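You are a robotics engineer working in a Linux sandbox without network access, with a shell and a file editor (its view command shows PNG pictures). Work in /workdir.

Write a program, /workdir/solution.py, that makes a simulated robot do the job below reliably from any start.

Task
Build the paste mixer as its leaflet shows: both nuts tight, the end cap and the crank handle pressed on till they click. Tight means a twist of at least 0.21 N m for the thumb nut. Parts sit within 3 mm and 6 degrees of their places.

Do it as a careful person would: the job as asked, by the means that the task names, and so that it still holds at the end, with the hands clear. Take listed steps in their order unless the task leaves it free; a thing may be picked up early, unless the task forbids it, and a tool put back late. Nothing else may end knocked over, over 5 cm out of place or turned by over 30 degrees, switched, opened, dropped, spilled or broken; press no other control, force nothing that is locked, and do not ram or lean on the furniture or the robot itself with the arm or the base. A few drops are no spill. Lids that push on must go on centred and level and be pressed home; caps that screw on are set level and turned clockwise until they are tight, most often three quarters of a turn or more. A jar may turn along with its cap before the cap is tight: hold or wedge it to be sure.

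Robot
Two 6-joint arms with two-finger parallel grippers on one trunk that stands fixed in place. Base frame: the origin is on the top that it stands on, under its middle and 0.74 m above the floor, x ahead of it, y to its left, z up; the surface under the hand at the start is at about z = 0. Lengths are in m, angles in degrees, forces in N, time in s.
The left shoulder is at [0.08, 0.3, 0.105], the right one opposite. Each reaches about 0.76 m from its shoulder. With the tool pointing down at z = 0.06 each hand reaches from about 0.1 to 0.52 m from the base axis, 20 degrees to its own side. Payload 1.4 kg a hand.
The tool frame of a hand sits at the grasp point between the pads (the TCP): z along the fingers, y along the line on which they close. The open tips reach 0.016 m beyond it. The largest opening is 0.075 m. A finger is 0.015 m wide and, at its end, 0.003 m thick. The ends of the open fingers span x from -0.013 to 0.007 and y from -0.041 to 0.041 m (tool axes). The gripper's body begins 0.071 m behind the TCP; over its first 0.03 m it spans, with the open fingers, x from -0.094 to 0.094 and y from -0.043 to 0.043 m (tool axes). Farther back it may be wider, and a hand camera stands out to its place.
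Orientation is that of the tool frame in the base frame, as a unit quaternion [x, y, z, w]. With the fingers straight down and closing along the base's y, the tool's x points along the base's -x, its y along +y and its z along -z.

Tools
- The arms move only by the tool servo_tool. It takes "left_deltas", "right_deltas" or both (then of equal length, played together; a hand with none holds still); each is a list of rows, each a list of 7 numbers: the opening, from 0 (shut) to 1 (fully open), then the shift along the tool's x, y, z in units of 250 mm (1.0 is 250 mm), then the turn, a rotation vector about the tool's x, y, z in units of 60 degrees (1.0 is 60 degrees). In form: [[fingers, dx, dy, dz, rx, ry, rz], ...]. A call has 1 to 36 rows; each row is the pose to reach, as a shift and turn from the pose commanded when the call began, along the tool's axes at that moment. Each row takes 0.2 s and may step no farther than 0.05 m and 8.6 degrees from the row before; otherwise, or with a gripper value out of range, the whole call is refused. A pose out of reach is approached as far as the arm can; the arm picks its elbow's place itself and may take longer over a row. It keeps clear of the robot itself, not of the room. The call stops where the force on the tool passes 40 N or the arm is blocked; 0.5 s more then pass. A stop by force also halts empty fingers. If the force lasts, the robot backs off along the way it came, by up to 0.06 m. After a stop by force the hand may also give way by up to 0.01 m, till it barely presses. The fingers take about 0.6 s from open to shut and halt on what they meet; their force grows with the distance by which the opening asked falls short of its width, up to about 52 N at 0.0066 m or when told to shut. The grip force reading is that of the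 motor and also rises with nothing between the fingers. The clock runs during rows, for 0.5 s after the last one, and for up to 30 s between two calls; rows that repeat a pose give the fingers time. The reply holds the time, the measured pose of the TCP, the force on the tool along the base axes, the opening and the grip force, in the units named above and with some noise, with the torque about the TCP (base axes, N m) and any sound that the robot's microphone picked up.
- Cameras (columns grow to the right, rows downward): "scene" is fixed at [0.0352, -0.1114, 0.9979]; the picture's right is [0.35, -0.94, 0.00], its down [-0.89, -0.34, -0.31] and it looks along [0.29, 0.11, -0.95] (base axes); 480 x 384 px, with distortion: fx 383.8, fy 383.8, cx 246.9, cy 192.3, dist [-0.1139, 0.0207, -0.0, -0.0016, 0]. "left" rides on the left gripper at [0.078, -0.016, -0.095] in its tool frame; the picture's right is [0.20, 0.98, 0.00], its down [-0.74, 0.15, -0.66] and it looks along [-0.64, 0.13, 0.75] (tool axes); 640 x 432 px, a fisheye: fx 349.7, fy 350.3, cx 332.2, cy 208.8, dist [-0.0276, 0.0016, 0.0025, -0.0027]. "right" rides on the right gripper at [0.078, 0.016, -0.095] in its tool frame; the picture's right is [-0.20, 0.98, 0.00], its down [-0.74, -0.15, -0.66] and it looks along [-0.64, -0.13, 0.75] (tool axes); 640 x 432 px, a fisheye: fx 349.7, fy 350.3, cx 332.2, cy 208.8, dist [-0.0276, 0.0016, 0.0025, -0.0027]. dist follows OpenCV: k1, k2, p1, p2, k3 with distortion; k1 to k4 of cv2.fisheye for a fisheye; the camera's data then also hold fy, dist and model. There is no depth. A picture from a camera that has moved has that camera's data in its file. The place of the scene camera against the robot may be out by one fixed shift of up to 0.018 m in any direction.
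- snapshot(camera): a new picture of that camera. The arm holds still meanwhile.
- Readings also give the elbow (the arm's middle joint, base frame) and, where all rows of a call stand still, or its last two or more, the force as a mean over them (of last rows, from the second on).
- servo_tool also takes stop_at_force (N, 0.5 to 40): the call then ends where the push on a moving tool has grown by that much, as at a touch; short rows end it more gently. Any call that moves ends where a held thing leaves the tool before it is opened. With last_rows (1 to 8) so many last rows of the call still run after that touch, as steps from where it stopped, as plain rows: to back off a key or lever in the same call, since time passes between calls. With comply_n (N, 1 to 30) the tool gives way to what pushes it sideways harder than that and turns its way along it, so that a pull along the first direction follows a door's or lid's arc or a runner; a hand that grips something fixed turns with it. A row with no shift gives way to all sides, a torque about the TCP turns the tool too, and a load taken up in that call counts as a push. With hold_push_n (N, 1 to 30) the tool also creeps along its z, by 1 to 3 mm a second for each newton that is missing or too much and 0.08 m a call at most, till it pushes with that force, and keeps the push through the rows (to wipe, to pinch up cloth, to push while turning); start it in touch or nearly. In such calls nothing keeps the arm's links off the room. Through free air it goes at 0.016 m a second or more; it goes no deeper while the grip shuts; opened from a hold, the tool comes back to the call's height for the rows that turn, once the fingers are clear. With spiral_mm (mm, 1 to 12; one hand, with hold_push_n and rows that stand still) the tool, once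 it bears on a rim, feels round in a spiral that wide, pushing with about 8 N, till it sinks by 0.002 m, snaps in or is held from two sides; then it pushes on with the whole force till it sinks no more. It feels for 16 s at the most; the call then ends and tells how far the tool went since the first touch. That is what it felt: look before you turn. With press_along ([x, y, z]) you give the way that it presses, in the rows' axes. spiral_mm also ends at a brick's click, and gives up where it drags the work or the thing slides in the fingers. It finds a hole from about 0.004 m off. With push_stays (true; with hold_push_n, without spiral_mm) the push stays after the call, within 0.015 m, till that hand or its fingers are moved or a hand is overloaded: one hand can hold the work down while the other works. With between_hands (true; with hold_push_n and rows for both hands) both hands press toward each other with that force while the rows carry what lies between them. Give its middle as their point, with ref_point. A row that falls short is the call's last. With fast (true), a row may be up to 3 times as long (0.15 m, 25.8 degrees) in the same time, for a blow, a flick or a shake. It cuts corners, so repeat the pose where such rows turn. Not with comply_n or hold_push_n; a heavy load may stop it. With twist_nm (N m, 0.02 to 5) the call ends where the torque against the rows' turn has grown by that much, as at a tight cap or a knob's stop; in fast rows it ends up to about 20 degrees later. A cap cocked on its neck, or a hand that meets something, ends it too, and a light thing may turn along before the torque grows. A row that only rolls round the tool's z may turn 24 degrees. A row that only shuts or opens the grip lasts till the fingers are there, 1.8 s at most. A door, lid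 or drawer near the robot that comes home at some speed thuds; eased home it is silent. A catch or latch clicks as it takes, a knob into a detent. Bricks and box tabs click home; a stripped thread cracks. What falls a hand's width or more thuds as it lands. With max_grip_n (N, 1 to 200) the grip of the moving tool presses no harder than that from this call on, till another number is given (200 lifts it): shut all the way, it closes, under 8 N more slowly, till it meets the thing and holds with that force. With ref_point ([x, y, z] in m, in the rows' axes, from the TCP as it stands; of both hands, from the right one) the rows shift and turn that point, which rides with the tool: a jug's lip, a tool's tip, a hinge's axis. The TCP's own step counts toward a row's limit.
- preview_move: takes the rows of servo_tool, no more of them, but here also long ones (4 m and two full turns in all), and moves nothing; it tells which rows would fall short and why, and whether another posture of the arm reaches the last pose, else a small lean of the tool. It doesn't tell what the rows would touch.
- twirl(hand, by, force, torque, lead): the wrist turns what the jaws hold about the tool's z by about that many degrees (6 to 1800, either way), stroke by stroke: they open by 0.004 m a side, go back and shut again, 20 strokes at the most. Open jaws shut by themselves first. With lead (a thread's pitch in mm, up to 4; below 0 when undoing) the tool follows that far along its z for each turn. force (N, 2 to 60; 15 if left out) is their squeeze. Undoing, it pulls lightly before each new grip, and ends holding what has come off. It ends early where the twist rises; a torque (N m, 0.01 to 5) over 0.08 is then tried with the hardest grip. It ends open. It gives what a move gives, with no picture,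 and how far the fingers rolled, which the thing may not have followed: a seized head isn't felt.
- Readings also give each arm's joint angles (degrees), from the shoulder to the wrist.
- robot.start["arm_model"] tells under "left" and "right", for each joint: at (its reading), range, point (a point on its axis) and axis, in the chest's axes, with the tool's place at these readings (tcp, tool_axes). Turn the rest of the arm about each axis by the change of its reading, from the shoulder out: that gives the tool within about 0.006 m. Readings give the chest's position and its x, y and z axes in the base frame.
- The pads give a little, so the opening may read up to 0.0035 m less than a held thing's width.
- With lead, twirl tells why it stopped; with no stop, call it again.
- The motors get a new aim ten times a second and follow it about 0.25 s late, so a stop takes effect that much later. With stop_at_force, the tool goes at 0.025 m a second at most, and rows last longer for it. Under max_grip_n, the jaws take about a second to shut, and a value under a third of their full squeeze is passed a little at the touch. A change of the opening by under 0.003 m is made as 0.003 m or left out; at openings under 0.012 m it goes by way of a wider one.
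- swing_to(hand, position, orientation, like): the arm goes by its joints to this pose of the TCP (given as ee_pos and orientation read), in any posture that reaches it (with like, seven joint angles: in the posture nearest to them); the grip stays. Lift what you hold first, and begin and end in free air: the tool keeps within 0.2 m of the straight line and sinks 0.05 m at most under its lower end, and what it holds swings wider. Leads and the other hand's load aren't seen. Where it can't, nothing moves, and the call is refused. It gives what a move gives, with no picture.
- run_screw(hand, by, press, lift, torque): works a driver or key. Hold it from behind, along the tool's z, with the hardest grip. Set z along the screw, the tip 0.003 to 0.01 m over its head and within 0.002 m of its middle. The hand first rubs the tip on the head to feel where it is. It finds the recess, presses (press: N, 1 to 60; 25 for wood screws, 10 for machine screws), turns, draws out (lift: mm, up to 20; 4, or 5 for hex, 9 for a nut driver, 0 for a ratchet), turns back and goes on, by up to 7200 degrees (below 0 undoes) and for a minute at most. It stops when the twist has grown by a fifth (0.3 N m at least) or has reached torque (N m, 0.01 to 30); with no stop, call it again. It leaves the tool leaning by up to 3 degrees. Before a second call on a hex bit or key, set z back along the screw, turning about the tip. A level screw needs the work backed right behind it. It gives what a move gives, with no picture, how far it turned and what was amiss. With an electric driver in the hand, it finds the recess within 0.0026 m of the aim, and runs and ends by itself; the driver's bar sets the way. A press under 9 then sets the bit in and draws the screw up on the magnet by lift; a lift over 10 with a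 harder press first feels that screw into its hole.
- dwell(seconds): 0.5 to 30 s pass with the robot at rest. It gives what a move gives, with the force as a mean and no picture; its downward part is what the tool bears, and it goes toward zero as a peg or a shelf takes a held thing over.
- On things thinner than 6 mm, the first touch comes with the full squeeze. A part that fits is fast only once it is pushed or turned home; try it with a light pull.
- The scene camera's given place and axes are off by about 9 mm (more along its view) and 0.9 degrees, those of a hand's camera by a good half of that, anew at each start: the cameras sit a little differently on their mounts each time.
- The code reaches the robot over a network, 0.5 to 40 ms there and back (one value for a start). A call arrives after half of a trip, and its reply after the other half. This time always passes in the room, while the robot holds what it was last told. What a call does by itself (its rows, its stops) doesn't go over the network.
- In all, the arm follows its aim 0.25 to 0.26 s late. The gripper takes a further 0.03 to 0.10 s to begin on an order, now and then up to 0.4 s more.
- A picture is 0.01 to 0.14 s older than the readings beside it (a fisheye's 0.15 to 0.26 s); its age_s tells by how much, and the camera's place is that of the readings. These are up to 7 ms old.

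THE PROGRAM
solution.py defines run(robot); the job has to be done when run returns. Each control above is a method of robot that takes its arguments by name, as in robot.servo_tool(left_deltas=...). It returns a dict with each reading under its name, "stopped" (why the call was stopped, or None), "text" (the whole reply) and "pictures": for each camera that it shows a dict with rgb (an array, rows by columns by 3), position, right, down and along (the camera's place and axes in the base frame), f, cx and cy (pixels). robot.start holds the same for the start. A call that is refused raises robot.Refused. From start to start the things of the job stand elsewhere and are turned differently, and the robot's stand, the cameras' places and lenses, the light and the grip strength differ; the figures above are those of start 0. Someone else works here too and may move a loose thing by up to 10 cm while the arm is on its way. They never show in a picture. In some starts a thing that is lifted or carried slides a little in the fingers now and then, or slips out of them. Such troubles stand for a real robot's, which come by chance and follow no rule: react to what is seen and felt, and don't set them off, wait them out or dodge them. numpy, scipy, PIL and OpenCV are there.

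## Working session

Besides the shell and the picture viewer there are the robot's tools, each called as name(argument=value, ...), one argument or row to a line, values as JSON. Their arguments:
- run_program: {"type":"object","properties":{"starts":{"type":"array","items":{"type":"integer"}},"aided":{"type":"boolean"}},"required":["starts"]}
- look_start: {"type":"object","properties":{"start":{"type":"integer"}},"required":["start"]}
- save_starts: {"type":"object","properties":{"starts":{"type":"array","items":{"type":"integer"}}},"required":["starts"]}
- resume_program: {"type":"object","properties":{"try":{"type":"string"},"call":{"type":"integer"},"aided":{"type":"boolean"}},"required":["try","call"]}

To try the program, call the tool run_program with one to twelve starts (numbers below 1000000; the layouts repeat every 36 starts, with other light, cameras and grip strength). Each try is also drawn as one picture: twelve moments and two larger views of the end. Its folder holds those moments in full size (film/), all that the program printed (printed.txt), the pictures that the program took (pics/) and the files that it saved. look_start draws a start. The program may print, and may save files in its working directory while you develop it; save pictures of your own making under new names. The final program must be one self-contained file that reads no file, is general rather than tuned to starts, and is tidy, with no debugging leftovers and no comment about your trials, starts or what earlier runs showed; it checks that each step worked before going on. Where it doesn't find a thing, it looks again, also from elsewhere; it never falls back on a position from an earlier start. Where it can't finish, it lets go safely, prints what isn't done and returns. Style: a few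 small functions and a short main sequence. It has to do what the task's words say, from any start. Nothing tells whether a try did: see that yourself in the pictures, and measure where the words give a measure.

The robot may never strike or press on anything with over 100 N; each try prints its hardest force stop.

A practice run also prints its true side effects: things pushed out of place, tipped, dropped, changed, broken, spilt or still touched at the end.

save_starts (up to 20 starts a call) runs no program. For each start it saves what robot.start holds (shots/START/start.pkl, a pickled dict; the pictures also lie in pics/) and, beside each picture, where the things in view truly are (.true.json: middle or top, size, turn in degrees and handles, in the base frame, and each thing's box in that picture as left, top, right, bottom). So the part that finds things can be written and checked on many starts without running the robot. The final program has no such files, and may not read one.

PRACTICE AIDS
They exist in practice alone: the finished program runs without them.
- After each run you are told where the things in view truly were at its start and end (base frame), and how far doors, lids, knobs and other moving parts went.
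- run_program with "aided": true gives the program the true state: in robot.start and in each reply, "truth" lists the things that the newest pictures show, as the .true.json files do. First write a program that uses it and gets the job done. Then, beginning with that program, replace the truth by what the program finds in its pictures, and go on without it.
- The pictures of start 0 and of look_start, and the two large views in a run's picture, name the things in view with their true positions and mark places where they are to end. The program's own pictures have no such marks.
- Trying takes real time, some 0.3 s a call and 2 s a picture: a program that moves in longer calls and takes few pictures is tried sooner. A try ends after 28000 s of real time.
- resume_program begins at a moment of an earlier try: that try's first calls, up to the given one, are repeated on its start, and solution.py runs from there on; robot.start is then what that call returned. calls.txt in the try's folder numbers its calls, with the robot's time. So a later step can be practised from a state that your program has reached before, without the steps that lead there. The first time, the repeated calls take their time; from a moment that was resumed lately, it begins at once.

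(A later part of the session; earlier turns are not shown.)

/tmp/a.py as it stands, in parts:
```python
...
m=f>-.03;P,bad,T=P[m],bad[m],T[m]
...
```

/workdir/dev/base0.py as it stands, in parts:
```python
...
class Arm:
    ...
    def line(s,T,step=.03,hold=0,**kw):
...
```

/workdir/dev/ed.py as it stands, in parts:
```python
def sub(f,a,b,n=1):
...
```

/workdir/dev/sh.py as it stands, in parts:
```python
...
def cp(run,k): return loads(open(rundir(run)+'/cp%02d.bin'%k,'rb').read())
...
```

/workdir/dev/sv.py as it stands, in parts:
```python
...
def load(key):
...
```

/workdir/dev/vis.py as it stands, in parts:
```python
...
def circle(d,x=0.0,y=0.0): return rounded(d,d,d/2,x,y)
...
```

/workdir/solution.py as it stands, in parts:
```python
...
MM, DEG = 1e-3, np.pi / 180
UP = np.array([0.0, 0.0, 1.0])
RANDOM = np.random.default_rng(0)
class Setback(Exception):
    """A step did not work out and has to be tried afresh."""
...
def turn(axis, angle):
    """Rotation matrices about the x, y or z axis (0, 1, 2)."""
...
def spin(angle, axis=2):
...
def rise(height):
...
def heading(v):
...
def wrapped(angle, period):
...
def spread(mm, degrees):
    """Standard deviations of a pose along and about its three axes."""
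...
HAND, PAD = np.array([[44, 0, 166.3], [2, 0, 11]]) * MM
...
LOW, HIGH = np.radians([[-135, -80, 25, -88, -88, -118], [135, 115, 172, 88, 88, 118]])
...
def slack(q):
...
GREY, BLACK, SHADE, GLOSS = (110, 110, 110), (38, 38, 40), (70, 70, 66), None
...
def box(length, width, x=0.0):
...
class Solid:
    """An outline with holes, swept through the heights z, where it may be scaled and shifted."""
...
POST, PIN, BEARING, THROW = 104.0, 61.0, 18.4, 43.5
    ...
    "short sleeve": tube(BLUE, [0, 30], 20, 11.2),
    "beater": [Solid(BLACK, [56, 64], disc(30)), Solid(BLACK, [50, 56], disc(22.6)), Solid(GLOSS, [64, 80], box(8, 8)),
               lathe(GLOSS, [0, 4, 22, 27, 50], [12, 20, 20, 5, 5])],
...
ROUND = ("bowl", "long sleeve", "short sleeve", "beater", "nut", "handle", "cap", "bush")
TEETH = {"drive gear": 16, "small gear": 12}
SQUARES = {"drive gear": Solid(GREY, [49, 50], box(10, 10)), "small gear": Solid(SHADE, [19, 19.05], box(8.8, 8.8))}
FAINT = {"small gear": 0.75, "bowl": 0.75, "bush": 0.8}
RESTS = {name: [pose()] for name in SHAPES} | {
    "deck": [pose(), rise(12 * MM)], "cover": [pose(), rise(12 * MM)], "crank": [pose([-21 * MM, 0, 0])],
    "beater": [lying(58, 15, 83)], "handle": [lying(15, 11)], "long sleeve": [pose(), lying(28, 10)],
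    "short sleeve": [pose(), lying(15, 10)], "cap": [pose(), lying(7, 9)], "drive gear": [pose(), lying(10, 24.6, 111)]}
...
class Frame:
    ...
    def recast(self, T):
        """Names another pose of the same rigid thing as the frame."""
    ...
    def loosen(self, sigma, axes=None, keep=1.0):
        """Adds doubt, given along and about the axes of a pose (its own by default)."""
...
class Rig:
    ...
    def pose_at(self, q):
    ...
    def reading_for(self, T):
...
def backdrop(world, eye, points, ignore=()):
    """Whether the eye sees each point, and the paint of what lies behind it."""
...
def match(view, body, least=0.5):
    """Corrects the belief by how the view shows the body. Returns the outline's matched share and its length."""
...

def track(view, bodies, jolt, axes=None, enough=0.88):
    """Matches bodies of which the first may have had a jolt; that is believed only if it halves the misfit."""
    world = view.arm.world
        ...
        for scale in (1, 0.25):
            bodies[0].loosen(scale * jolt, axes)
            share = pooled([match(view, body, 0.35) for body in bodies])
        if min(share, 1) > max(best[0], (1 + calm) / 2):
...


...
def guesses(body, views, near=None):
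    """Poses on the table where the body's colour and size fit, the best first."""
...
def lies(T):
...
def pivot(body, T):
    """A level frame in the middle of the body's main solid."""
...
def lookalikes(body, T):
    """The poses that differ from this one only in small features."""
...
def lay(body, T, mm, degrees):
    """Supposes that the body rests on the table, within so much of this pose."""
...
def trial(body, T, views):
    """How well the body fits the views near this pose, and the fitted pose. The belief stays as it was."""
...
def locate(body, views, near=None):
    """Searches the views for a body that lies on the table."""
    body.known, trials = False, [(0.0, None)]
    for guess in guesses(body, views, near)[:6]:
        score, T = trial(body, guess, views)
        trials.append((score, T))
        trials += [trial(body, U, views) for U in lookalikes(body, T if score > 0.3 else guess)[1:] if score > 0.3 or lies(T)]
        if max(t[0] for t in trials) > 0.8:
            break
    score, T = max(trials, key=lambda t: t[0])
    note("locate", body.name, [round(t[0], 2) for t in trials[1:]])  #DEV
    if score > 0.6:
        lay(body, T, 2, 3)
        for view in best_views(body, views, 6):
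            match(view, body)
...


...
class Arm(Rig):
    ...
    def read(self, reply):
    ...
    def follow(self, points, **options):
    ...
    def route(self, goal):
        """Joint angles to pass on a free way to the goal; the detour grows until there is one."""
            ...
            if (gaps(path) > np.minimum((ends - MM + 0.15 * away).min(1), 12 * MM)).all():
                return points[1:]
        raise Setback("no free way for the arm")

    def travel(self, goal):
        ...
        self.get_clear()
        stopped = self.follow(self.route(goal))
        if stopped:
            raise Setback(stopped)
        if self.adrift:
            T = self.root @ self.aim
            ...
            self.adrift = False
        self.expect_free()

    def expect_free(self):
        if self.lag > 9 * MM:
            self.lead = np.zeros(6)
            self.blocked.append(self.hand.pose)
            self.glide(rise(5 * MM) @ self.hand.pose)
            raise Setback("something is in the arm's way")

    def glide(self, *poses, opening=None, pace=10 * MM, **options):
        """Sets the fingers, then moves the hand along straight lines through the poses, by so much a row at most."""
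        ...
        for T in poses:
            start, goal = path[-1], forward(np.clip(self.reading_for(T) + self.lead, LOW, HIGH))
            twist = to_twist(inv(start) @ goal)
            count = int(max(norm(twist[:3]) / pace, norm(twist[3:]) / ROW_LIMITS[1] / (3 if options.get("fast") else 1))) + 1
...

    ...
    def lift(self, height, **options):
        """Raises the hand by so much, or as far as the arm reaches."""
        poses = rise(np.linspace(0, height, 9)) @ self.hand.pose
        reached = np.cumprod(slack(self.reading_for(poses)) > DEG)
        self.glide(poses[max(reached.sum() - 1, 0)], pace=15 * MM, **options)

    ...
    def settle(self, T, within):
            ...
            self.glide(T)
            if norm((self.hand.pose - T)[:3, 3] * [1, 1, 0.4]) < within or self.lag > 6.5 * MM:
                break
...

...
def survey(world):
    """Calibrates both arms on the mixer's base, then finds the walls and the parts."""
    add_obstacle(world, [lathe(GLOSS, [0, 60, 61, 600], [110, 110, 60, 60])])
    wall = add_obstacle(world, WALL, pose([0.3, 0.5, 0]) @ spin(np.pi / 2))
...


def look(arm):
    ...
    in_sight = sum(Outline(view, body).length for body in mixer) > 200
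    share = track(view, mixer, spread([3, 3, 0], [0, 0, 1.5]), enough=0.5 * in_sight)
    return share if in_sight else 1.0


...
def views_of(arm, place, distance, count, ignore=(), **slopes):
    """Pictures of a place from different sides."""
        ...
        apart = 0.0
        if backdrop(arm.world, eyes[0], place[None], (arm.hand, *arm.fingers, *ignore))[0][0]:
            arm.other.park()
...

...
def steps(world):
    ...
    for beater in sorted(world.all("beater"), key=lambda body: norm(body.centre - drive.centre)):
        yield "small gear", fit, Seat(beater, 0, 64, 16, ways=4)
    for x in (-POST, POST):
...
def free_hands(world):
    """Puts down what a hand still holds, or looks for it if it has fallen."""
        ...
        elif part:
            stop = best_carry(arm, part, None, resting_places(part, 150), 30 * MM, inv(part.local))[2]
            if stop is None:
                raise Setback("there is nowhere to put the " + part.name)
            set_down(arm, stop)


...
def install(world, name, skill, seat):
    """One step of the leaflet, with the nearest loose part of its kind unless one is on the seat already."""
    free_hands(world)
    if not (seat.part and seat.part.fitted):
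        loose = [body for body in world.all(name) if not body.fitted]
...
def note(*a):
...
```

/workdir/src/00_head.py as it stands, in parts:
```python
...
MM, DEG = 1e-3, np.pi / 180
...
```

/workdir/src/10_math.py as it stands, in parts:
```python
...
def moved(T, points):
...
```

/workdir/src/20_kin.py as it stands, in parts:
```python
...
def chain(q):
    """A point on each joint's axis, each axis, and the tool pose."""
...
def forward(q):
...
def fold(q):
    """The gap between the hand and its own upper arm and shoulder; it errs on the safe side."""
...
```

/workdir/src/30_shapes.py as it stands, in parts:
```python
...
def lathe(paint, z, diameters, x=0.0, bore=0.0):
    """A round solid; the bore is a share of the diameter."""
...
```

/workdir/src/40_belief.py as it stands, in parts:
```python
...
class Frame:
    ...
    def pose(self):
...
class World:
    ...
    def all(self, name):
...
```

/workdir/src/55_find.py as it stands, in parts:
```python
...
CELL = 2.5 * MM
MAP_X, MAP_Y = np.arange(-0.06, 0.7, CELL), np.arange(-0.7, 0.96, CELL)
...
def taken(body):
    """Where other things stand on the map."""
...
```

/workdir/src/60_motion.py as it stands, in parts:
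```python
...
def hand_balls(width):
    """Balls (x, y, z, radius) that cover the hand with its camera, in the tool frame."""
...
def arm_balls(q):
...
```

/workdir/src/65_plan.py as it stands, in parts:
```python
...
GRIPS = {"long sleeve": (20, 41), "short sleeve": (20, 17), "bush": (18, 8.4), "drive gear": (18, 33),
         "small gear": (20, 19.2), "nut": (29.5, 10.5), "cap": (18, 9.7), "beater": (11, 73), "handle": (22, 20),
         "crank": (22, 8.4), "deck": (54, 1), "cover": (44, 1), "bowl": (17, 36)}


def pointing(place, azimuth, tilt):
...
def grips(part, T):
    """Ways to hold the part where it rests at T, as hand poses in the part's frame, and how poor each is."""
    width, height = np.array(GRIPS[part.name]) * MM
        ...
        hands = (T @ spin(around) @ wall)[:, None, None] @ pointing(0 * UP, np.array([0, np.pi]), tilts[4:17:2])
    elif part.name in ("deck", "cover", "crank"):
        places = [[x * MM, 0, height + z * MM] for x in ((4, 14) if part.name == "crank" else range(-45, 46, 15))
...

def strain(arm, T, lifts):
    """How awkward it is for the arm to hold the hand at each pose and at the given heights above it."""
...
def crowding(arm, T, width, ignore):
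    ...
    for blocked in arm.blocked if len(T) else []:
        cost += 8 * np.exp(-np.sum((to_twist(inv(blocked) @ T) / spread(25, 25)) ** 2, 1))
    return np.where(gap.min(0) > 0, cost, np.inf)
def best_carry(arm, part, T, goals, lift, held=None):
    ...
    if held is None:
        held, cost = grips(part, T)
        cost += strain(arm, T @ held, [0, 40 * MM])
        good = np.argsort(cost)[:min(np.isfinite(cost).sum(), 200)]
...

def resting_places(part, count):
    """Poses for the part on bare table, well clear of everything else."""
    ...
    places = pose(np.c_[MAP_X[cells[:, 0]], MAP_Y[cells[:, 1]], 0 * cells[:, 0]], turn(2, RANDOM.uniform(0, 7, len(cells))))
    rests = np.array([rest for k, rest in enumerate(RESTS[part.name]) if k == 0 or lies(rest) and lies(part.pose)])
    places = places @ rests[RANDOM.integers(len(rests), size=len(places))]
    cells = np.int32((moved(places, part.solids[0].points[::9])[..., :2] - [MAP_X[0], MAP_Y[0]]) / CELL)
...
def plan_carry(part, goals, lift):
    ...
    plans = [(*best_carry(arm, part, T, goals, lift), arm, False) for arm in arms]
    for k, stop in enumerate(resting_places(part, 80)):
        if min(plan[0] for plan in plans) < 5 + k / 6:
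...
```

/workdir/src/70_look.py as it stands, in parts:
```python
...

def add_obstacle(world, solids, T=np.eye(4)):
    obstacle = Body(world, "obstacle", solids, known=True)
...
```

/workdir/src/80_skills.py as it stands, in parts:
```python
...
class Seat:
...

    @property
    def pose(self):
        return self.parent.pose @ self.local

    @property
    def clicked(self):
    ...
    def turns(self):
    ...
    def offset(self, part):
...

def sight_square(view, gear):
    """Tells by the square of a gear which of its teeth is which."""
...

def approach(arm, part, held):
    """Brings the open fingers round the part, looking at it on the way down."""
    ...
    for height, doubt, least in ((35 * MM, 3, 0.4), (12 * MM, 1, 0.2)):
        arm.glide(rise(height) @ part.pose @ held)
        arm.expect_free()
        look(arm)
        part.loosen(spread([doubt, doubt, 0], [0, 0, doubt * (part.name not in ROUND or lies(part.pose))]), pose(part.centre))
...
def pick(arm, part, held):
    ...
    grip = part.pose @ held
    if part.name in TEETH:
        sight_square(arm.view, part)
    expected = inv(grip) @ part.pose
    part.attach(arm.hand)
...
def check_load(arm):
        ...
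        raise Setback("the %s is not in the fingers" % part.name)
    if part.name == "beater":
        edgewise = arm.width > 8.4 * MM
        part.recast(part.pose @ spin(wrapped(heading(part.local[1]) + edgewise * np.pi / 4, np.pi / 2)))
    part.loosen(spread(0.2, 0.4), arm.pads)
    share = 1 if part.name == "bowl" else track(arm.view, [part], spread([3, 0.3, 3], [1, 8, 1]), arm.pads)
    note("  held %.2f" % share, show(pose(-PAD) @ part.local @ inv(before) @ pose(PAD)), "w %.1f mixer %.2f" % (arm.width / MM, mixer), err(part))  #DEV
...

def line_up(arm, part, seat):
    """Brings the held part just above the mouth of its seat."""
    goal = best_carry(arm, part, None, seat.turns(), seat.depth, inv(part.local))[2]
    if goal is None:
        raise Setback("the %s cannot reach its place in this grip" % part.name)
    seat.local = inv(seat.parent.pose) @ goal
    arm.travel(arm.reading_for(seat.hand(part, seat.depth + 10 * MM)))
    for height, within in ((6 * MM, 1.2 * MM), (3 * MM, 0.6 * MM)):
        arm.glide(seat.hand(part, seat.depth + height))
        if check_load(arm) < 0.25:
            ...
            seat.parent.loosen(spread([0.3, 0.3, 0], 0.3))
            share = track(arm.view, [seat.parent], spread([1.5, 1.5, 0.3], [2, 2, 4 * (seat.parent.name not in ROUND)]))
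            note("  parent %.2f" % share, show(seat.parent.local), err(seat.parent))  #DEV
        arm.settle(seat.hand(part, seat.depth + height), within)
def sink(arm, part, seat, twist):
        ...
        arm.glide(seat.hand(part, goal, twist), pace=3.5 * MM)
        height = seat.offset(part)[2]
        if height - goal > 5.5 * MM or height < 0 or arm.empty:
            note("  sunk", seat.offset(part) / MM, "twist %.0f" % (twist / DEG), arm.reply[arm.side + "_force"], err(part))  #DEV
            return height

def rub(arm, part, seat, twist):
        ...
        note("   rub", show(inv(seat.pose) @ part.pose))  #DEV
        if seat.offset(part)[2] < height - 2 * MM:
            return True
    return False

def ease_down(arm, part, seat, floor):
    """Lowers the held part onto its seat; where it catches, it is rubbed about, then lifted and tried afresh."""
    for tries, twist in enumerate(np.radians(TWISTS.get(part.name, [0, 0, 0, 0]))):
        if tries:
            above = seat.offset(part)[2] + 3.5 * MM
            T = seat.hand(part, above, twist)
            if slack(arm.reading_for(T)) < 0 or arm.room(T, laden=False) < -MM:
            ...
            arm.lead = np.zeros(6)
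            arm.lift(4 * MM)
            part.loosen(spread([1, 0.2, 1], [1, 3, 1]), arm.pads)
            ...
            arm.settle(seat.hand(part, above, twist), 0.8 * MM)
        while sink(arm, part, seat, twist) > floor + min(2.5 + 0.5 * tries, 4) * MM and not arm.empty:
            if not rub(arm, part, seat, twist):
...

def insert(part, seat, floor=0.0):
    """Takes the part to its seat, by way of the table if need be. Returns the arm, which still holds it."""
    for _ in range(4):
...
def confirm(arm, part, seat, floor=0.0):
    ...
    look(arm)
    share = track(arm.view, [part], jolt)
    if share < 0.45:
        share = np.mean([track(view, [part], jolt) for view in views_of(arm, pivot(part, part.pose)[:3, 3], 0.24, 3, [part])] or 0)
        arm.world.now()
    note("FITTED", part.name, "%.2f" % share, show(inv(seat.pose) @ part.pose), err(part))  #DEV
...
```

```bash
cd /workdir && sed -i "s/bool(re.search(r'6 \\\\(',x\[2\])) and 'meet' in x\[2\]/'no clear' in x[2]/" /tmp/a.py && python3 /tmp/a.py; cat >> /tmp/a.py <<'E'
im=np.full((600,1500,3),255,np.uint8)
for t,b,p,kk in zip(T,bad,P,k):
    c=(0,0,255) if b else (0,160,0);u=p[kk];s=u[:2]*(1-R[kk]/norm(u[:2]))
    cv2.circle(im,(int(300-s[1]*3000),int(300-s[0]*3000)),3,c,-1)
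    cv2.circle(im,(int(650+norm(s)*4000+(400 if kk>100 else 0)),int(590-u[2]*1500)),3,c,-1)
cv2.imwrite('/workdir/view/m.png',im)
E
python3 /tmp/a.py >/dev/null
```

```text
127
-70 7 0.57; -60 10 0.0; -50 6 0.17; -40 16 0.19; -30 17 0.18; -20 25 0.08; -10 36 0.08; 0 35 0.03; 
 [-50.62  -0.88  15.36  81.29  53.71] 522.9575568264012 87 [25.09 25.96 26.29 27.83 28.61 29.11 33.82 33.93 35.04 37.45 39.73 40.04 40.46 60.57 67.79] [-25.38 -16.64 -15.84 -11.72 -10.95  -9.74  -9.58  -8.97  -8.61  -7.91  -7.91  -6.69  -5.93  -5.84  -5.67]

 [-51.05  -0.21  15.02  80.99  54.68] 523.9208214531743 85 [24.13 25.75 26.2  28.18 28.57 28.97 33.04 33.14 34.83 36.9  39.87 40.04 40.54 60.86 68.84] [-25.38 -16.8  -16.5  -11.43 -10.54  -9.94  -9.87  -9.28  -7.91  -7.91  -7.63  -6.81  -6.24  -6.11  -5.93]
0 [ -6. -33. -84.] 58 ok min [21. 21. 22.] bad max [58. 67. 69. 76.]
2 [ -6.  33. -84.] 69 ok min [23. 24. 27.] bad max [41. 49. 52. 64.]
3 [-32. -33. -82.] 13 ok min [26. 38. 45.] bad max [33. 44. 53.]
5 [-32.  33. -82.] 26 ok min [21. 21. 25.] bad max [29. 29. 34. 51.]
6 [-58. -33. -80.] 19 ok min [24. 26. 33.] bad max [31. 53. 66.]
8 [-58.  33. -80.] 18 ok min [22. 23. 26.] bad max [41.]
9 [-84. -33. -78.] 67 ok min [23. 23. 26.] bad max [30. 43. 60.]
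10 [-84.   0. -78.] 16 ok min [20. 28. 28.] bad max []
11 [-84.  33. -78.] 79 ok min [22. 25. 25.] bad max [30. 33. 39. 65.]
13 [  86.   12. -105.] 126 ok min [21. 21. 21.] bad max [26. 28. 30. 37.]
14 [  86.  -12. -105.] 115 ok min [21. 22. 22.] bad max [31. 38. 43.]
18 [-4. 16. 14.] 2 ok min [63. 79.] bad max []
122 [0. 0. 0.] 39 ok min [23. 32. 45.] bad max [68. 68. 69. 73.]
123 [0. 0. 0.] 44 ok min [-1.  3. 10.] bad max [33. 41. 47. 70.]
124 [0. 0. 0.] 4 ok min [40. 57. 58.] bad max [14.]
125 [0. 0. 0.] 8 ok min [ 1.  2. 21.] bad max [11. 14.]
126 [0. 0. 0.] 158 ok min [-18. -12. -11.] bad max [30. 30. 32. 57.]
```

View /workdir/view/m.png

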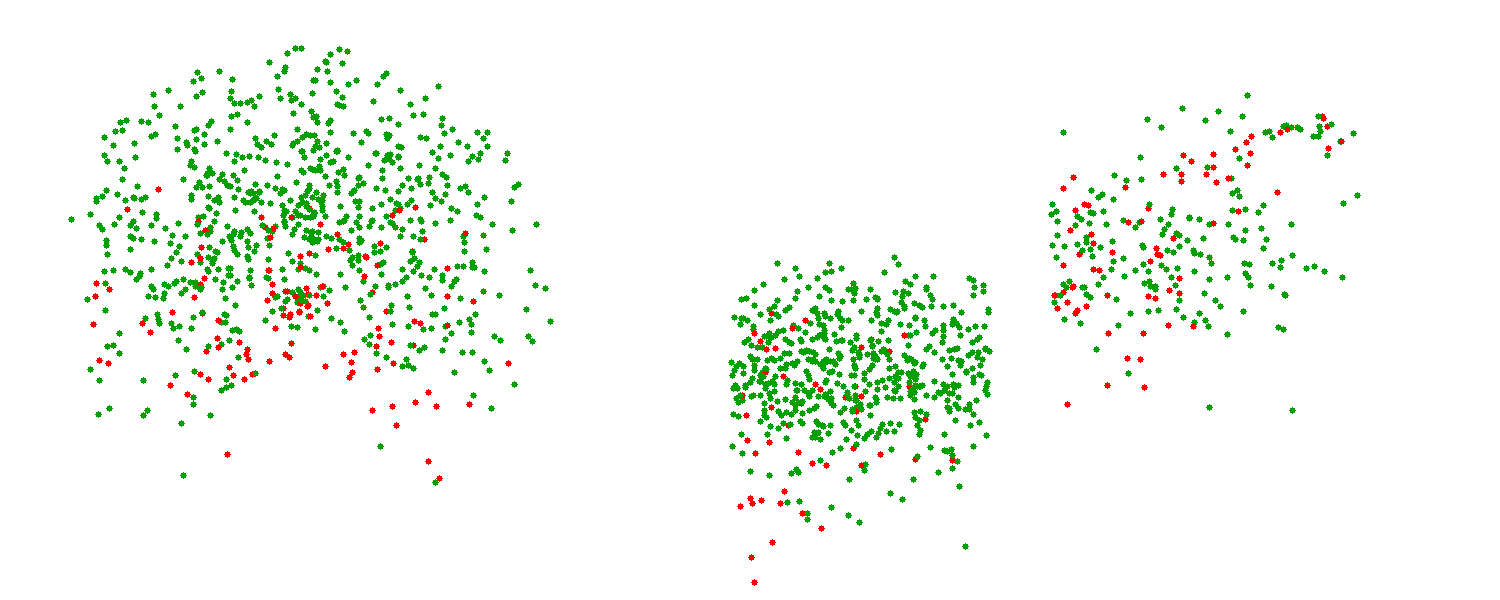

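```bash
cd /workdir && cat > /tmp/a.py <<'E'
import sys;sys.path.insert(0,'/workdir/dev')
from sh import *
o=pickle.load(open('/workdir/runs/025_start12/prev.pkl','rb'))
o=[x for x in o if 'another posture' not in x[2]]
q=np.array([x[1] for x in o]);bad=np.array(['no clear' in x[2] for x in o]);root=pose(np.array([[.06,.3 if x[0]=='left' else -.3,.105] for x in o]))
T=root@forward(q);pts=np.array([moved(r,b) for r,b in zip(root,chain(q)[0])])
fo=norm(np.linspace(pts[:,2],pts[:,3],20)[...,:2],axis=-1).min(0);ne=norm(np.linspace(pts[:,3],pts[:,4],20)[...,:2],axis=-1).min(0)
im=np.full((600,1700,3),255,np.uint8)
for t,b,f,n in zip(T,bad,fo,ne):
    c=(0,0,255) if b else (0,160,0);u=t[:3,3]
    if f>.06:
        cv2.circle(im,(int(400-u[1]*2000),int(400-u[0]*2000)),3,c,-1)
        cv2.circle(im,(int(950+u[0]*2000),int(590-u[2]*6000)),3,c,-1)
    cv2.circle(im,(int(1380+f*2000),int(590-n*2000)),3,c,-1)
cv2.circle(im,(400,400),110,(0,0,0),1);cv2.line(im,(950,0),(950,600),(0,0,0))
cv2.imwrite('/workdir/view/m.png',im)
E
python3 /tmp/a.py
```

```text
(no output)
```

View /workdir/view/m.png

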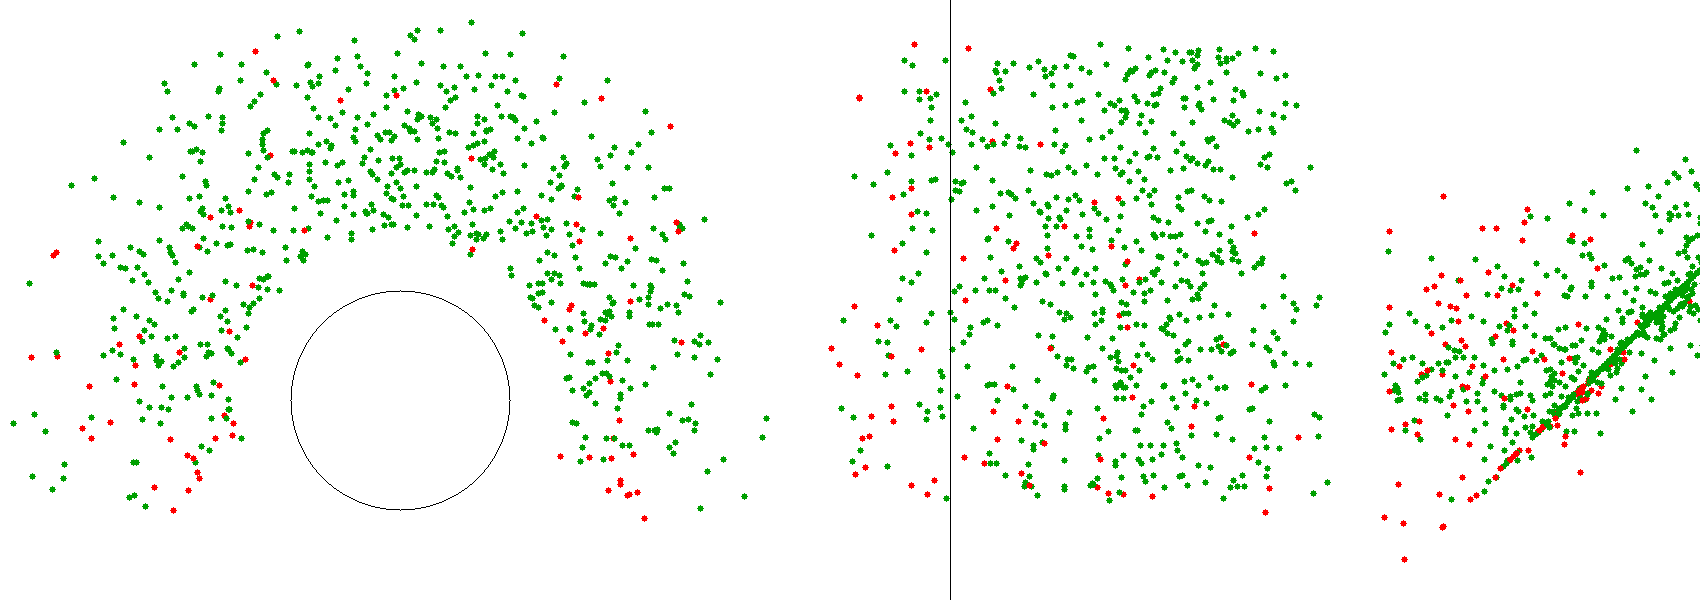

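```bash
cd /workdir && cat > /tmp/a.py <<'E'
import sys;sys.path.insert(0,'/workdir/dev')
from sh import *
from scipy.optimize import differential_evolution as de
o=pickle.load(open('/workdir/runs/025_start12/prev.pkl','rb'))
o=[x for x in o if 'another posture' not in x[2]]
q=np.array([x[1] for x in o]);bad=np.array(['no clear' in x[2] for x in o]);root=pose(np.array([[.06,.3 if x[0]=='left' else -.3,.105] for x in o]))
T=root@forward(q);hb=hand_balls(.03);hb=hb[list(range(18))+[18,21,-1,-2,-5,-6]];P=np.concatenate([moved(T,hb[:,:3]),np.array([moved(r,b) for r,b in zip(root,arm_balls(q))])],1)/MM;R=np.r_[hb[:,3]/MM,45,[35]*3,25]
m=fold(q)>-.04;P,bad=P[m],bad[m]
def boxg(c,h):
    d=np.abs(P-c)-h;return (norm(np.maximum(d,0),axis=-1)+np.minimum(d.max(-1),0)-R).min(1)
gap=lambda p:np.minimum(boxg([p[0]-100,0,p[3]],[100,p[1],p[2]]),boxg([p[4]-100,0,0],[100,p[5],p[6]]))
loss=lambda p:np.minimum(np.logaddexp(0,gap(p)*np.where(bad,1,-1)/3),4).sum()
r=de(loss,[(-40,60),(20,300),(5,150),(0,250),(-40,60),(0,100),(0,500)],maxiter=60,seed=1);g=gap(r.x);print(r.x,r.fun,((g<0)!=bad).sum(),bad.sum(),np.sort(g[bad])[-25:],np.sort(g[~bad])[:15])
E
python3 /tmp/a.py
```

```text
[-35.34  25.13 129.14 176.79  25.19  59.37  53.55] 159.90699077587362 52 122 [ 8.37 10.73 14.45 15.36 15.39 15.4  21.01 25.34 25.89 27.91 31.87 32.7  33.35 33.71 34.72 35.64 39.39 40.08 41.15 42.86 52.29 54.7  56.85 59.42 63.82] [-20.98 -15.63  -6.77  -4.88  -3.69  -2.56  -2.4   -1.98  -1.93  -1.88  -1.45  -0.5   -0.32  -0.21   0.22]
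```

```bash
cd /workdir && grep -E "^\[(23[0-9]|51[5-9]|52[0-3]|82[5-9]|83[01])\]" runs/023_start1/out.txt | cut -c1-140; grep -E "^\[(89[5-9]|90[0-6])\]" runs/023_start0/out.txt | cut -c1-140; cat runs/023_start1/printed.txt | tail -3; python3 - <<'E'
import glob,re,numpy as np
# rub excursions and which stroke succeeded
for d in sorted(glob.glob('/workdir/runs/024*')):
    if d.endswith('13'):continue
    cur=[];step='';out=[]
    for l in open(d+'/out.txt'):
        if '=== STEP' in l:step=l.split()[3]
        if ' rub ' in l:cur.append(np.array(l.split('[')[2].strip(']\n').split(),float)[:3])
        else:
            if cur:
                c=np.array(cur)
                out.append('%s:n%d/%.0f'%(step,len(c),np.abs(c[:,:2]-p0[:2]).max()))
            cur=[]
        if ' sunk ' in l:p0=np.array(l.split('[')[2].split(']')[0].split(),float)
    print(d[-2:],*out)
E
```

```text
[235] gripped deck width 53.6 off [ 0.6 -1.4 -0.9] | err [ 0.6 -5.5 1.6] tilt 1/0 dyaw -0
[237] held 0.94 [-0. -0.1 -0.1 0. -0. -0.3] w 53.6 | err [ 1.2 -4.2 3. ] tilt 2/1 dyaw 0
[238] !! servo_tool stopped in row 6 (left hand): the held thing left the tool; the commanded pose is now the measured one
[238] SETBACK stopped in row 6 (left hand): the held thing left the tool; the commanded pose is now the measured one
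[521] gripped beater width 7.0 off [-0.3 0.3 0. ] | err [ 1.1 -2.3 -1.5] tilt 83/83 dyaw -0
[522] SETBACK the beater is not in the fingers
[523] !! servo_tool stopped in row 1 (right hand): the held thing left the tool; the commanded pose is now the measured one
[829] square ['0.38', '0.56', '0.49'] | err [ 5.7 1.2 -0.4] tilt 0/0 dyaw 0
[830] gripped small gear width 0.0 off [1.6 1.2 0.5] | err [14.9 0.3 7.4] tilt 2/0 dyaw 30
[831] SETBACK the small gear is not in the fingers
[905] gripped cap width 0.0 off [-11.2 0.9 -5.8] | -
[906] SETBACK the cap is not in the fingers
small gear: the small gear does not go down
small gear: the small gear is not in the fingers
small gear: the small gear does not go down
12 0:n1/1 0:n1/3 1:n1/2 1:n1/2 5:n2/4 6:n1/4 8:n2/4 12:n2/3
14 0:n1/1 4:n1/4 10:n10/4 10:n10/3 10:n3/2 10:n10/3 10:n10/3 15:n10/7 15:n10/4 15:n10/5 15:n10/4 15:n10/5 15:n10/6 15:n3/3
15 0:n2/3 0:n1/2 0:n2/2 6:n4/2 6:n10/5 12:n4/7
16 0:n1/0 0:n1/0 0:n1/1
17 3:n2/1
18 1:n1/2 1:n1/2 3:n1/2 10:n5/2
19 0:n2/2 0:n2/1 0:n2/1 0:n2/2 0:n2/2 5:n10/6 5:n10/6 5:n10/7 9:n1/7
20 0:n1/2 0:n1/3 0:n1/3 3:n3/3 6:n1/4 16:n1/5 17:n10/7 17:n8/6
21 0:n2/2 0:n1/3 1:n2/2 1:n3/2 1:n3/2 1:n6/2 1:n3/2 1:n4/2 1:n3/2 3:n3/3 5:n1/4 9:n10/10 9:n10/7 9:n10/8 9:n10/10 9:n10/8 9:n10/9 11:n4/2 11:n2/2 11:n3/2 15:n1/2 16:n10/5 16:n10/6 16:n10/5 16:n10/5
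22 1:n2/2 1:n1/2 1:n2/3 6:n5/3 9:n8/5 11:n10/2 11:n10/2 11:n10/2 11:n10/2 11:n10/3 11:n10/2 11:n10/2 11:n10/2 15:n1/5 15:n2/4
23 0:n1/1 0:n1/2 1:n2/3 1:n3/3 1:n3/2 1:n2/3 1:n3/3 1:n2/3 4:n1/2 6:n6/5 14:n6/8 14:n10/4 14:n10/4 14:n10/5 14:n10/6
```

```bash
cd /workdir && cp -r src bak/src_024 && cat dev/ed.py && cat > /tmp/e.py <<'E'
import sys;sys.path.insert(0,'/workdir/dev')
from ed import sub
import re
# kit
sub('35','Solid(GLOSS, [64, 80], box(8, 8))','Solid(GLOSS, [64, 83], box(8, 8))')
sub('35','''SQUARES = {"drive gear": Solid(GREY, [49, 50], box(10, 10)), "small gear": Solid(SHADE, [19, 19.05], box(8.8, 8.8))}\n''','')
sub('90','Seat(beater, 0, 64, 16, ways=4)','Seat(beater, 0, 64, 18.5, ways=4)')
# vision
sub('50','''def track(view, bodies, jolt, axes=None, enough=0.88):
    """Matches bodies of which the first may have had a jolt; that is believed only if it halves the misfit."""''',
'''def track(view, bodies, jolts, axes=None, enough=0.5):
    """Matches bodies where frames may have had jolts; these are believed only if they halve a large misfit."""''')
sub('50','''            bodies[0].loosen(scale * jolt, axes)
''','''            for frame, jolt in jolts.items():
                frame.loosen(scale * jolt, axes)
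''')
sub('55','''    body.known, trials = False, [(0.0, None)]
    for guess in guesses(body, views, near)[:6]:
        score, T = trial(body, guess, views)
        trials.append((score, T))
        trials += [trial(body, U, views) for U in lookalikes(body, T if score > 0.3 else guess)[1:] if score > 0.3 or lies(T)]
        if max(t[0] for t in trials) > 0.8:
            break
    score, T = max(trials, key=lambda t: t[0])
    note("locate", body.name, [round(t[0], 2) for t in trials[1:]])  #DEV
    if score > 0.6:
        lay(body, T, 2, 3)
''','''    body.known, best, found = False, 0.0, None
    for guess in guesses(body, views, near)[:8]:
        if best < 0.8 or norm(pivot(body, guess) - pivot(body, found)) < 25 * MM:
            score, T = trial(body, guess, views)
            others = [trial(body, U, views) for U in lookalikes(body, T if score > 0.3 else guess)[1:] if score > 0.3 or lies(T)]
            best, found = max((best, found), (score, T), *others, key=lambda result: result[0])
    note("locate", body.name, round(best, 2), None if found is None else (found[:3, 3] / MM, lies(found)))  #DEV
    if best > 0.6:
        lay(body, found, 2, 3)
''')
sub('70','''    share = track(view, mixer, spread([3, 3, 0], [0, 0, 1.5]), enough=0.5 * in_sight)
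''','''    jolts = {mixer[0]: spread([2, 2, 0], [0, 0, 1]), arm.hand: spread([2, 2, 1], 0.6)}
    share = track(view, mixer, jolts, enough=0.5 * in_sight)
''')
sub('70','[110, 110, 60, 60]','[120, 120, 76, 76]')
sub('70','backdrop(arm.world, eyes[0], place[None], (arm.hand','backdrop(arm.world, eyes[0], 0.9 * place + 0.1 * eyes[:1], (arm.hand')
# motion
sub('60','''                return points[1:]
        raise Setback("no free way for the arm")
''','''                return points[1:]
        return None
''')
sub('60','''        stopped = self.follow(self.route(goal))
        if stopped:
            raise Setback(stopped)
''','''        way = self.route(goal)
        stopped = self.follow(way) if way else "no free way for the arm"
        if stopped:
            if not self.load:
                self.blocked.append(self.pose_at(goal))
            raise Setback(stopped)
''')
sub('60','''        self.expect_free()

    def expect_free(self):
        if self.lag > 9 * MM:
            self.lead = np.zeros(6)
            self.blocked.append(self.hand.pose)
            self.glide(rise(5 * MM) @ self.hand.pose)
''','''        self.expect_at(self.pose_at(goal))

    def expect_at(self, T):
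        """Backs off if the hand is farther from the pose than friction accounts for."""
        if self.adrift or norm((self.hand.pose - T)[:3, 3]) > 6 * MM + 0.6 * DEG * norm((T - self.root)[:3, 3]):
            self.lead = np.zeros(6)
            self.blocked.append(T)
            self.lift(5 * MM)
''')
sub('60','''            start, goal = path[-1], forward(np.clip(self.reading_for(T) + self.lead, LOW, HIGH))
''','''            q = self.reading_for(T) + self.lead
            start, goal = path[-1], forward(np.clip(q, LOW, HIGH))
            if norm((goal - forward(q))[:3, 3]) > 6 * MM:
                raise Setback("the arm does not reach so far")
''')
sub('60','''        self.glide(poses[max(reached.sum() - 1, 0)], pace=15 * MM, **options)''','''        self.glide(poses[reached.sum()], pace=15 * MM, **options)''')
sub('60','''np.cumprod(slack(self.reading_for(poses)) > DEG)''','''np.cumprod(slack(self.reading_for(poses[1:])) > 0)''')
sub('60','''            if norm((self.hand.pose - T)[:3, 3] * [1, 1, 0.4]) < within or self.lag > 6.5 * MM:''','''            lag = norm((self.aim - forward(self.reading))[:3, 3])
            if norm((self.hand.pose - T)[:3, 3] * [1, 1, 0.4]) < within or lag > 6.5 * MM:''')
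sub('60','''    @property
    def lag(self):
        return norm((self.aim - forward(self.reading))[:3, 3])

''','')
# plan
sub('65','"beater": (11, 73), "handle": (22, 20)','"beater": (13, 74), "handle": (29, 20)')
s=open('/workdir/src/65_plan.py').read()
a=s.index('    elif part.name in ("deck", "cover", "crank"):');b=s.index('def strain')
s=s[:a]+'''    elif part.name in ("deck", "cover"):
        places = [[x * MM, 0, height + z * MM] for x in range(-45, 46, 15) for z in (0, 6)]
        hands = T @ pointing(np.array(places)[:, None, None], np.array([0, np.pi]), tilts[2:19:2])
    elif part.name == "crank":
        places = [[x * MM, 0, height] for x in (4, 4, 14, 14)] + len(around) * [[THROW * MM, 0, 22 * MM]]
        hands = T @ pointing(np.array(places), np.r_[0, np.pi, 0, np.pi, around], tilts[2:19:2])
    else:
        hands = T @ pointing(height * UP, around, tilts[2::2])
    hands = hands.reshape(-1, 4, 4)
    pad = moved(hands, PAD)[:, 0, 2]
    tip = moved(hands, TIPS)[..., 2].min(1)
    roll = np.abs(hands[:, 2, 1]) * lies(T)
    held = inv(T) @ rise(np.maximum(pad - 7.2 * MM, 1.2 * MM + roll * (width / 2 + 7 * MM)) - tip) @ hands
    if part.name in ENDWAYS:
        z, out = np.array(ENDWAYS[part.name]) * MM
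        hands = pose([0, out, z], turn(0, -np.pi / 2)) @ pointing(0 * UP, np.array([0, np.pi]), 0)
        held = np.vstack([held, *(spin(around)[:, None] @ hands)])
    return held


def poorness(part, T, held):
    """How ill each grip suits fitting the part: askew, far from its middle, or with no sight of the mixer."""
    place, sight = moved(held, PAD)[:, 0], held[:, 2, :3] @ [-0.64, 0, 0.75]
    cost = (np.arccos(-held[:, 2, 2].clip(-1, 1)) / (45 * DEG)) ** 2 + 6 * np.maximum(sight + 0.3, 0)
    if lies(T):
        cost += 10 * np.abs((T @ held)[:, 2, 1]) + 10 * np.abs(held[:, 2, 1])
    if part.name in ("deck", "cover"):
        cost += (place[:, 0] / (35 * MM)) ** 2 + place[:, 2] / (8 * MM)
    if part.name == "crank":
        cost += (place[:, 0] / (14 * MM)) ** 2
    return cost


'''+s[b:]
open('/workdir/src/65_plan.py','w').write(s)
sub('65','''"bowl": (17, 36)}
''','''"bowl": (17, 36)}
ENDWAYS = {"beater": (57, 11.7), "handle": (15, -1)}
''')
sub('65',"as hand poses in the part's frame, and how poor each is.","as hand poses in the part's frame.")
sub('65','''        held, cost = grips(part, T)
        cost += strain(arm, T @ held, [0, 40 * MM])''','''        held = grips(part, T)
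        cost = poorness(part, T, held) + strain(arm, T @ held, [0, 40 * MM])''')
sub('65','spread(25, 25)','spread(50, 25)')
sub('65','''def resting_places(part, count):''','''def resting_places(part, rests, count):''')
sub('65','''    rests = np.array([rest for k, rest in enumerate(RESTS[part.name]) if k == 0 or lies(rest) and lies(part.pose)])
    places = places @ rests[RANDOM''','''    places = places @ np.array(rests)[RANDOM''')
sub('65','''resting_places(part, 80)''','''resting_places(part, RESTS[part.name][:1 + lies(T)], 80)''')
# skills
s=open('/workdir/src/80_skills.py').read()
a=s.index('def sight_square');b=s.index('def approach');s=s[:a]+s[b:]
open('/workdir/src/80_skills.py','w').write(s)
sub('80','''    if part.name in TEETH:
        sight_square(arm.view, part)
''','')
sub('80','''        arm.glide(rise(height) @ part.pose @ held)
        arm.expect_free()
''','''        arm.glide(rise(height) @ part.pose @ held)
        arm.expect_at(rise(height) @ part.pose @ held)
''')
sub('80','''    arm.expect_free()
''','''    arm.expect_at(part.pose @ held)
''')
sub('80','''    if part.name == "beater":
        edgewise = arm.width > 8.4 * MM
        part.recast(part.pose @ spin(wrapped(heading(part.local[1]) + edgewise * np.pi / 4, np.pi / 2)))
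''','')
sub('80','''    """Brings the held part just above the mouth of its seat."""
''','''    """Brings the held part just above the mouth of its seat."""
    if part.name == "beater":
        edgewise = arm.width > 8.4 * MM
        part.recast(part.pose @ spin(wrapped(heading(part.local[1]) + edgewise * np.pi / 4, np.pi / 2)))
''')
sub('80','track(arm.view, [part], spread([3, 0.3, 3], [1, 8, 1]), arm.pads)','track(arm.view, [part], {part: spread([3, 0.3, 3], [1, 8, 1])}, arm.pads)')
sub('80','''            share = track(arm.view, [seat.parent], spread([1.5, 1.5, 0.3], [2, 2, 4 * (seat.parent.name not in ROUND)]))
''','''            share = \\  #DEV
            track(arm.view, [seat.parent], {seat.parent: spread([1.5, 1.5, 0.3], [2, 2, 4 * (seat.parent.name not in ROUND)])})
'''.replace('            share = \\  #DEV\n',''))
sub('80','''note("  parent %.2f" % share,''','''note("  parent %.2f" % match(arm.view, seat.parent, 9)[0],''')
sub('80','''    height = seat.offset(part)[2]
    T = seat.hand(part, height - MM, twist)
    for angle, force in zip(np.radians([45, 233, 37, 135, 323, 127, 280, 80, 190, 0]), np.linspace(1.5, 2.5, 10)):
''','''    start, force = seat.offset(part), 1.2
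    T = seat.hand(part, start[2] - MM, twist)
    for angle in np.radians([45, 233, 37, 135, 323, 127, 280, 80, 190, 0]):
''')
sub('80','''        if seat.offset(part)[2] < height - 2 * MM:
            return True
''','''        shift = seat.offset(part) - start
        if shift[2] < -2 * MM:
            return True
        force = min(force * (1.25 if norm(shift) < 3 * MM else 0.8), 2.5)
''')
sub('80','''    for tries, twist in enumerate(np.radians(TWISTS.get(part.name, [0, 0, 0, 0]))):
        if tries:
            above = seat.offset(part)[2] + 3.5 * MM
''','''    low_catch = part.name in ("cover", "beater", "bowl")
    for tries, twist in enumerate(np.radians(TWISTS.get(part.name, [0, 0, 0, 0]))):
        if tries:
            height = seat.offset(part)[2]
            above = max(height, seat.depth * (height > seat.depth - 6 * MM)) + 3.5 * MM
''')
sub('80','arm.lift(4 * MM)','arm.lift(above - height + MM)')
sub('80','floor + min(2.5 + 0.5 * tries, 4) * MM','floor + min(2.5 + tries, 4 if low_catch else 6) * MM')
sub('80','''    share = track(arm.view, [part], jolt)
    if share < 0.45:
        share = np.mean([track(view, [part], jolt) for view in views_of(arm, pivot(part, part.pose)[:3, 3], 0.24, 3, [part])] or 0)
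''','''    share = track(arm.view, [part], {part: jolt})
    if share < 0.45:
        views = views_of(arm, pivot(part, part.pose)[:3, 3], 0.24, 3, [part])
        share = np.mean([track(view, [part], {part: 2 * jolt}) for view in views] or 0)
''')
sub('80','''            line_up(arm, part, seat)
            ease_down(arm, part, seat, floor)
            return arm
''','''            try:
                line_up(arm, part, seat)
                ease_down(arm, part, seat, floor)
            except Setback:
                dropped_onto_seat = arm.empty and norm(seat.offset(part)[:2]) < 5 * MM
                if not dropped_onto_seat:
                    raise
            return arm
''')
sub('80','Returns the arm, which still holds it.','Returns the arm, its fingers still shut.')
# main
sub('90','''            stop = best_carry(arm, part, None, resting_places(part, 150), 30 * MM, inv(part.local))[2]
            if stop is None:
                raise Setback("there is nowhere to put the " + part.name)
            set_down(arm, stop)
''','''            put_aside(arm, part)
''')
sub('80','''def insert(''','''def put_aside(arm, part):
    for rest in RESTS[part.name]:
        rolls = rest @ spin(np.arange(12 if lies(rest) else 1) * np.pi / 6)
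        stop = best_carry(arm, part, None, resting_places(part, rolls, 400), 30 * MM, inv(part.local))[2]
        if stop is not None:
            return set_down(arm, stop)
    raise Setback("there is nowhere to put the " + part.name)


def insert(''')
sub('90','''    """One step of the leaflet, with the nearest loose part of its kind unless one is on the seat already."""
    free_hands(world)
    if not (seat.part and seat.part.fitted):''','''    """One step of the leaflet, with the nearest loose part of its kind."""
    free_hands(world)
    if not seat.part:''')
sub('90','tries=6','tries=8')
E
python3 /tmp/e.py && python3 dev/build.py && python3 -c "import ast;ast.parse(open('/workdir/solution.py').read())"
```

```text
def sub(f,a,b,n=1):
    import glob
    p=glob.glob('/workdir/src/%s*'%f)[0] if '/' not in f else f;s=open(p).read()
    assert s.count(a)>=1,(f,a[:60]);assert n!=1 or s.count(a)==1,(f,'many',a[:60])
    open(p,'w').write(s.replace(a,b))
```

```bash
cd /workdir && python3 - <<'E'
import sys;sys.path.insert(0,'/workdir/dev')
from ed import sub
sub('90','''            put_aside(arm, part)
''','''            put_aside(arm, part)
        elif not arm.opening:
            arm.glide(opening=44 * MM)
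''')
E
cat > dev/pt.py <<'E'
"""planning test: each part at the places where any part was seen in the other layouts"""
import sys;sys.path.insert(0,'/workdir/dev')
from sh import *
import sh
log=[];sh.note=lambda *a:log.append(a)
runs=['024_start%d'%s for s in range(12,24)]
spots=[]
for r in runs:
    w=cp(r,0);spots+=[b.centre*[1,1,0] for b in w.bodies if b.name in GRIPS and b.known and b.name not in('deck','cover','bowl')]
spots=np.array(spots);N=int(sys.argv[1]);names=[a.replace('_',' ') for a in sys.argv[3:]];rng=np.random.default_rng(1);out=[]
def plan(p,seat):
    try:plan_carry(p,seat.turns(),seat.depth)
    except Setback:return np.inf
    return float(log[-1][3].split()[1])
for r in runs[int(sys.argv[2])::2]:
    w=cp(r,0);line=[];w.all('obstacle')[0].solids=[lathe(GLOSS,[0,60,61,600],[120,120,76,76])]
    for k,(name,skill,seat) in enumerate(steps(w)):
        p=min([b for b in w.all(name) if not b.fitted],key=lambda b:norm(b.centre-seat.pose[:3,3]))
        if name=='cap':p.local=pose(p.centre*[1,1,0])
        if not N: line.append('%.0f'%plan(p,seat)+'s'*bool(log[-1][4]))
        elif name in names and k not in(1,6,9,11,14):
            free=cv2.distanceTransform(np.uint8(w.area&~taken(p)),cv2.DIST_L2,5)*CELL;n=0
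            while n<N:
                T=spin(rng.uniform(0,7))@RESTS[name][0];T=pose(spots[rng.integers(len(spots))]-moved(T,p.middle)[0]*[1,1,0])@T
                c=np.int32((moved(T,np.vstack([s.points for s in p.solids]))[:,:2]-[MAP_X[0],MAP_Y[0]])/CELL)
                if free[c[:,0],c[:,1]].min()<.012:continue
                n+=1;p.local=T;c=plan(p,seat);out.append((name,c))
                if c>18:print(r[9:],name,p.centre,'%.0f'%(heading(T[:3,2 if lies(T) else 0])/DEG),'cost %.0f'%c,'stand',(p.centre-w.all('stand')[0].centre)[:2],flush=True)
        p.parent,p.local,p.fitted=seat.parent,seat.local,True
    if line:print(r,*line,flush=True)
for n in names:
    c=np.array([x[1] for x in out if x[0]==n]);print(n,len(c),'inf',np.isinf(c).sum(),'>18',(c>18).sum())
E
(python3 dev/pt.py 0 0 & python3 dev/pt.py 0 1; wait)
```

```text
024_start12 2 2 1 3 5 9s 7s 2 1 1 1 1 2 1 1 9s 2 3
024_start14 2 2 0 3 2 11s 2 0 1 1 2 1 2 1 1 2 2 3
024_start16 2 2 0 3 2 7s 9 0 1 1 1 2 2 1 1 7s 2 4
024_start13 2 2 1 6s 2 7s 3 1 1 1 1 1 6s 1 2 4 60s 8s
024_start15 4 2 1 3 2 6s 7s 0 1 1 1 1 2 2 1 8s 2 6
024_start18 4s 4 1 2 2 3 7s 0 2 1 1 1 2 1 2 11 3 7s
024_start17 2 2 1 4 2 14s 5 0 1 1 1 1 6s 1 1 2 2 3
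024_start20 4s 2 0 3 2 4 7s 0 1 1 1 1 1 2 1 3 4 3
024_start19 2 2 1 3 2 7s 9s 0 1 3 1 2 2 2 2 6s 2 4
024_start22 2 2 0 2 2 6 10s 1 1 1 1 3 1 2 1 6s 2 4
024_start21 2 2 0 3 2 9s 10s 0 1 1 1 1 2 1 1 3 2 4
024_start23 2 2 0 5 2 7 3 0 1 1 1 2 2 1 2 8s 3 3
```

```bash
cd /workdir && time (for i in 0 1; do timeout 570 python3 dev/pt.py 10 $i beater handle crank cap small_gear nut bush short_sleeve drive_gear long_sleeve & done; wait)
```

```text
12 bush [0.15 0.3  0.  ] 29 cost 79 stand [-0.32  0.46]
13 cap [0.58 0.07 0.01] -107 cost inf stand [0.12 0.07]
12 cap [0.15 0.3  0.01] 22 cost 122 stand [-0.32  0.46]
14 small gear [0.15 0.3  0.01] 82 cost 100 stand [-0.32  0.4 ]
17 bush [0.15 0.3  0.  ] 80 cost 81 stand [-0.33  0.4 ]
14 crank [0.15 0.3  0.01] 63 cost 30 stand [-0.32  0.4 ]
16 long sleeve [ 0.58 -0.17  0.03] -166 cost inf stand [0.12 0.03]
16 bush [ 0.58 -0.12  0.  ] -89 cost inf stand [0.12 0.08]
16 handle [ 0.58 -0.12  0.01] -175 cost inf stand [0.12 0.08]
19 crank [0.15 0.3  0.01] -164 cost 42 stand [-0.32  0.5 ]
18 nut [0.15 0.3  0.01] -164 cost 98 stand [-0.32  0.2 ]
beater 60 inf 0 >18 0
handle 60 inf 0 >18 0
crank 60 inf 0 >18 1
cap 60 inf 1 >18 1
small gear 60 inf 0 >18 0
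nut 60 inf 0 >18 0
bush 60 inf 0 >18 1
short sleeve 60 inf 0 >18 0
drive gear 60 inf 0 >18 0
long sleeve 60 inf 0 >18 0
real	9m30.010s
user	18m18.746s
sys	0m3.295s
```

```bash
cd /workdir && python3 dev/build.py limit=4200; df -h /workdir | tail -1
```

```text
/dev/vda        252G  5.4G   76G   7% /
```

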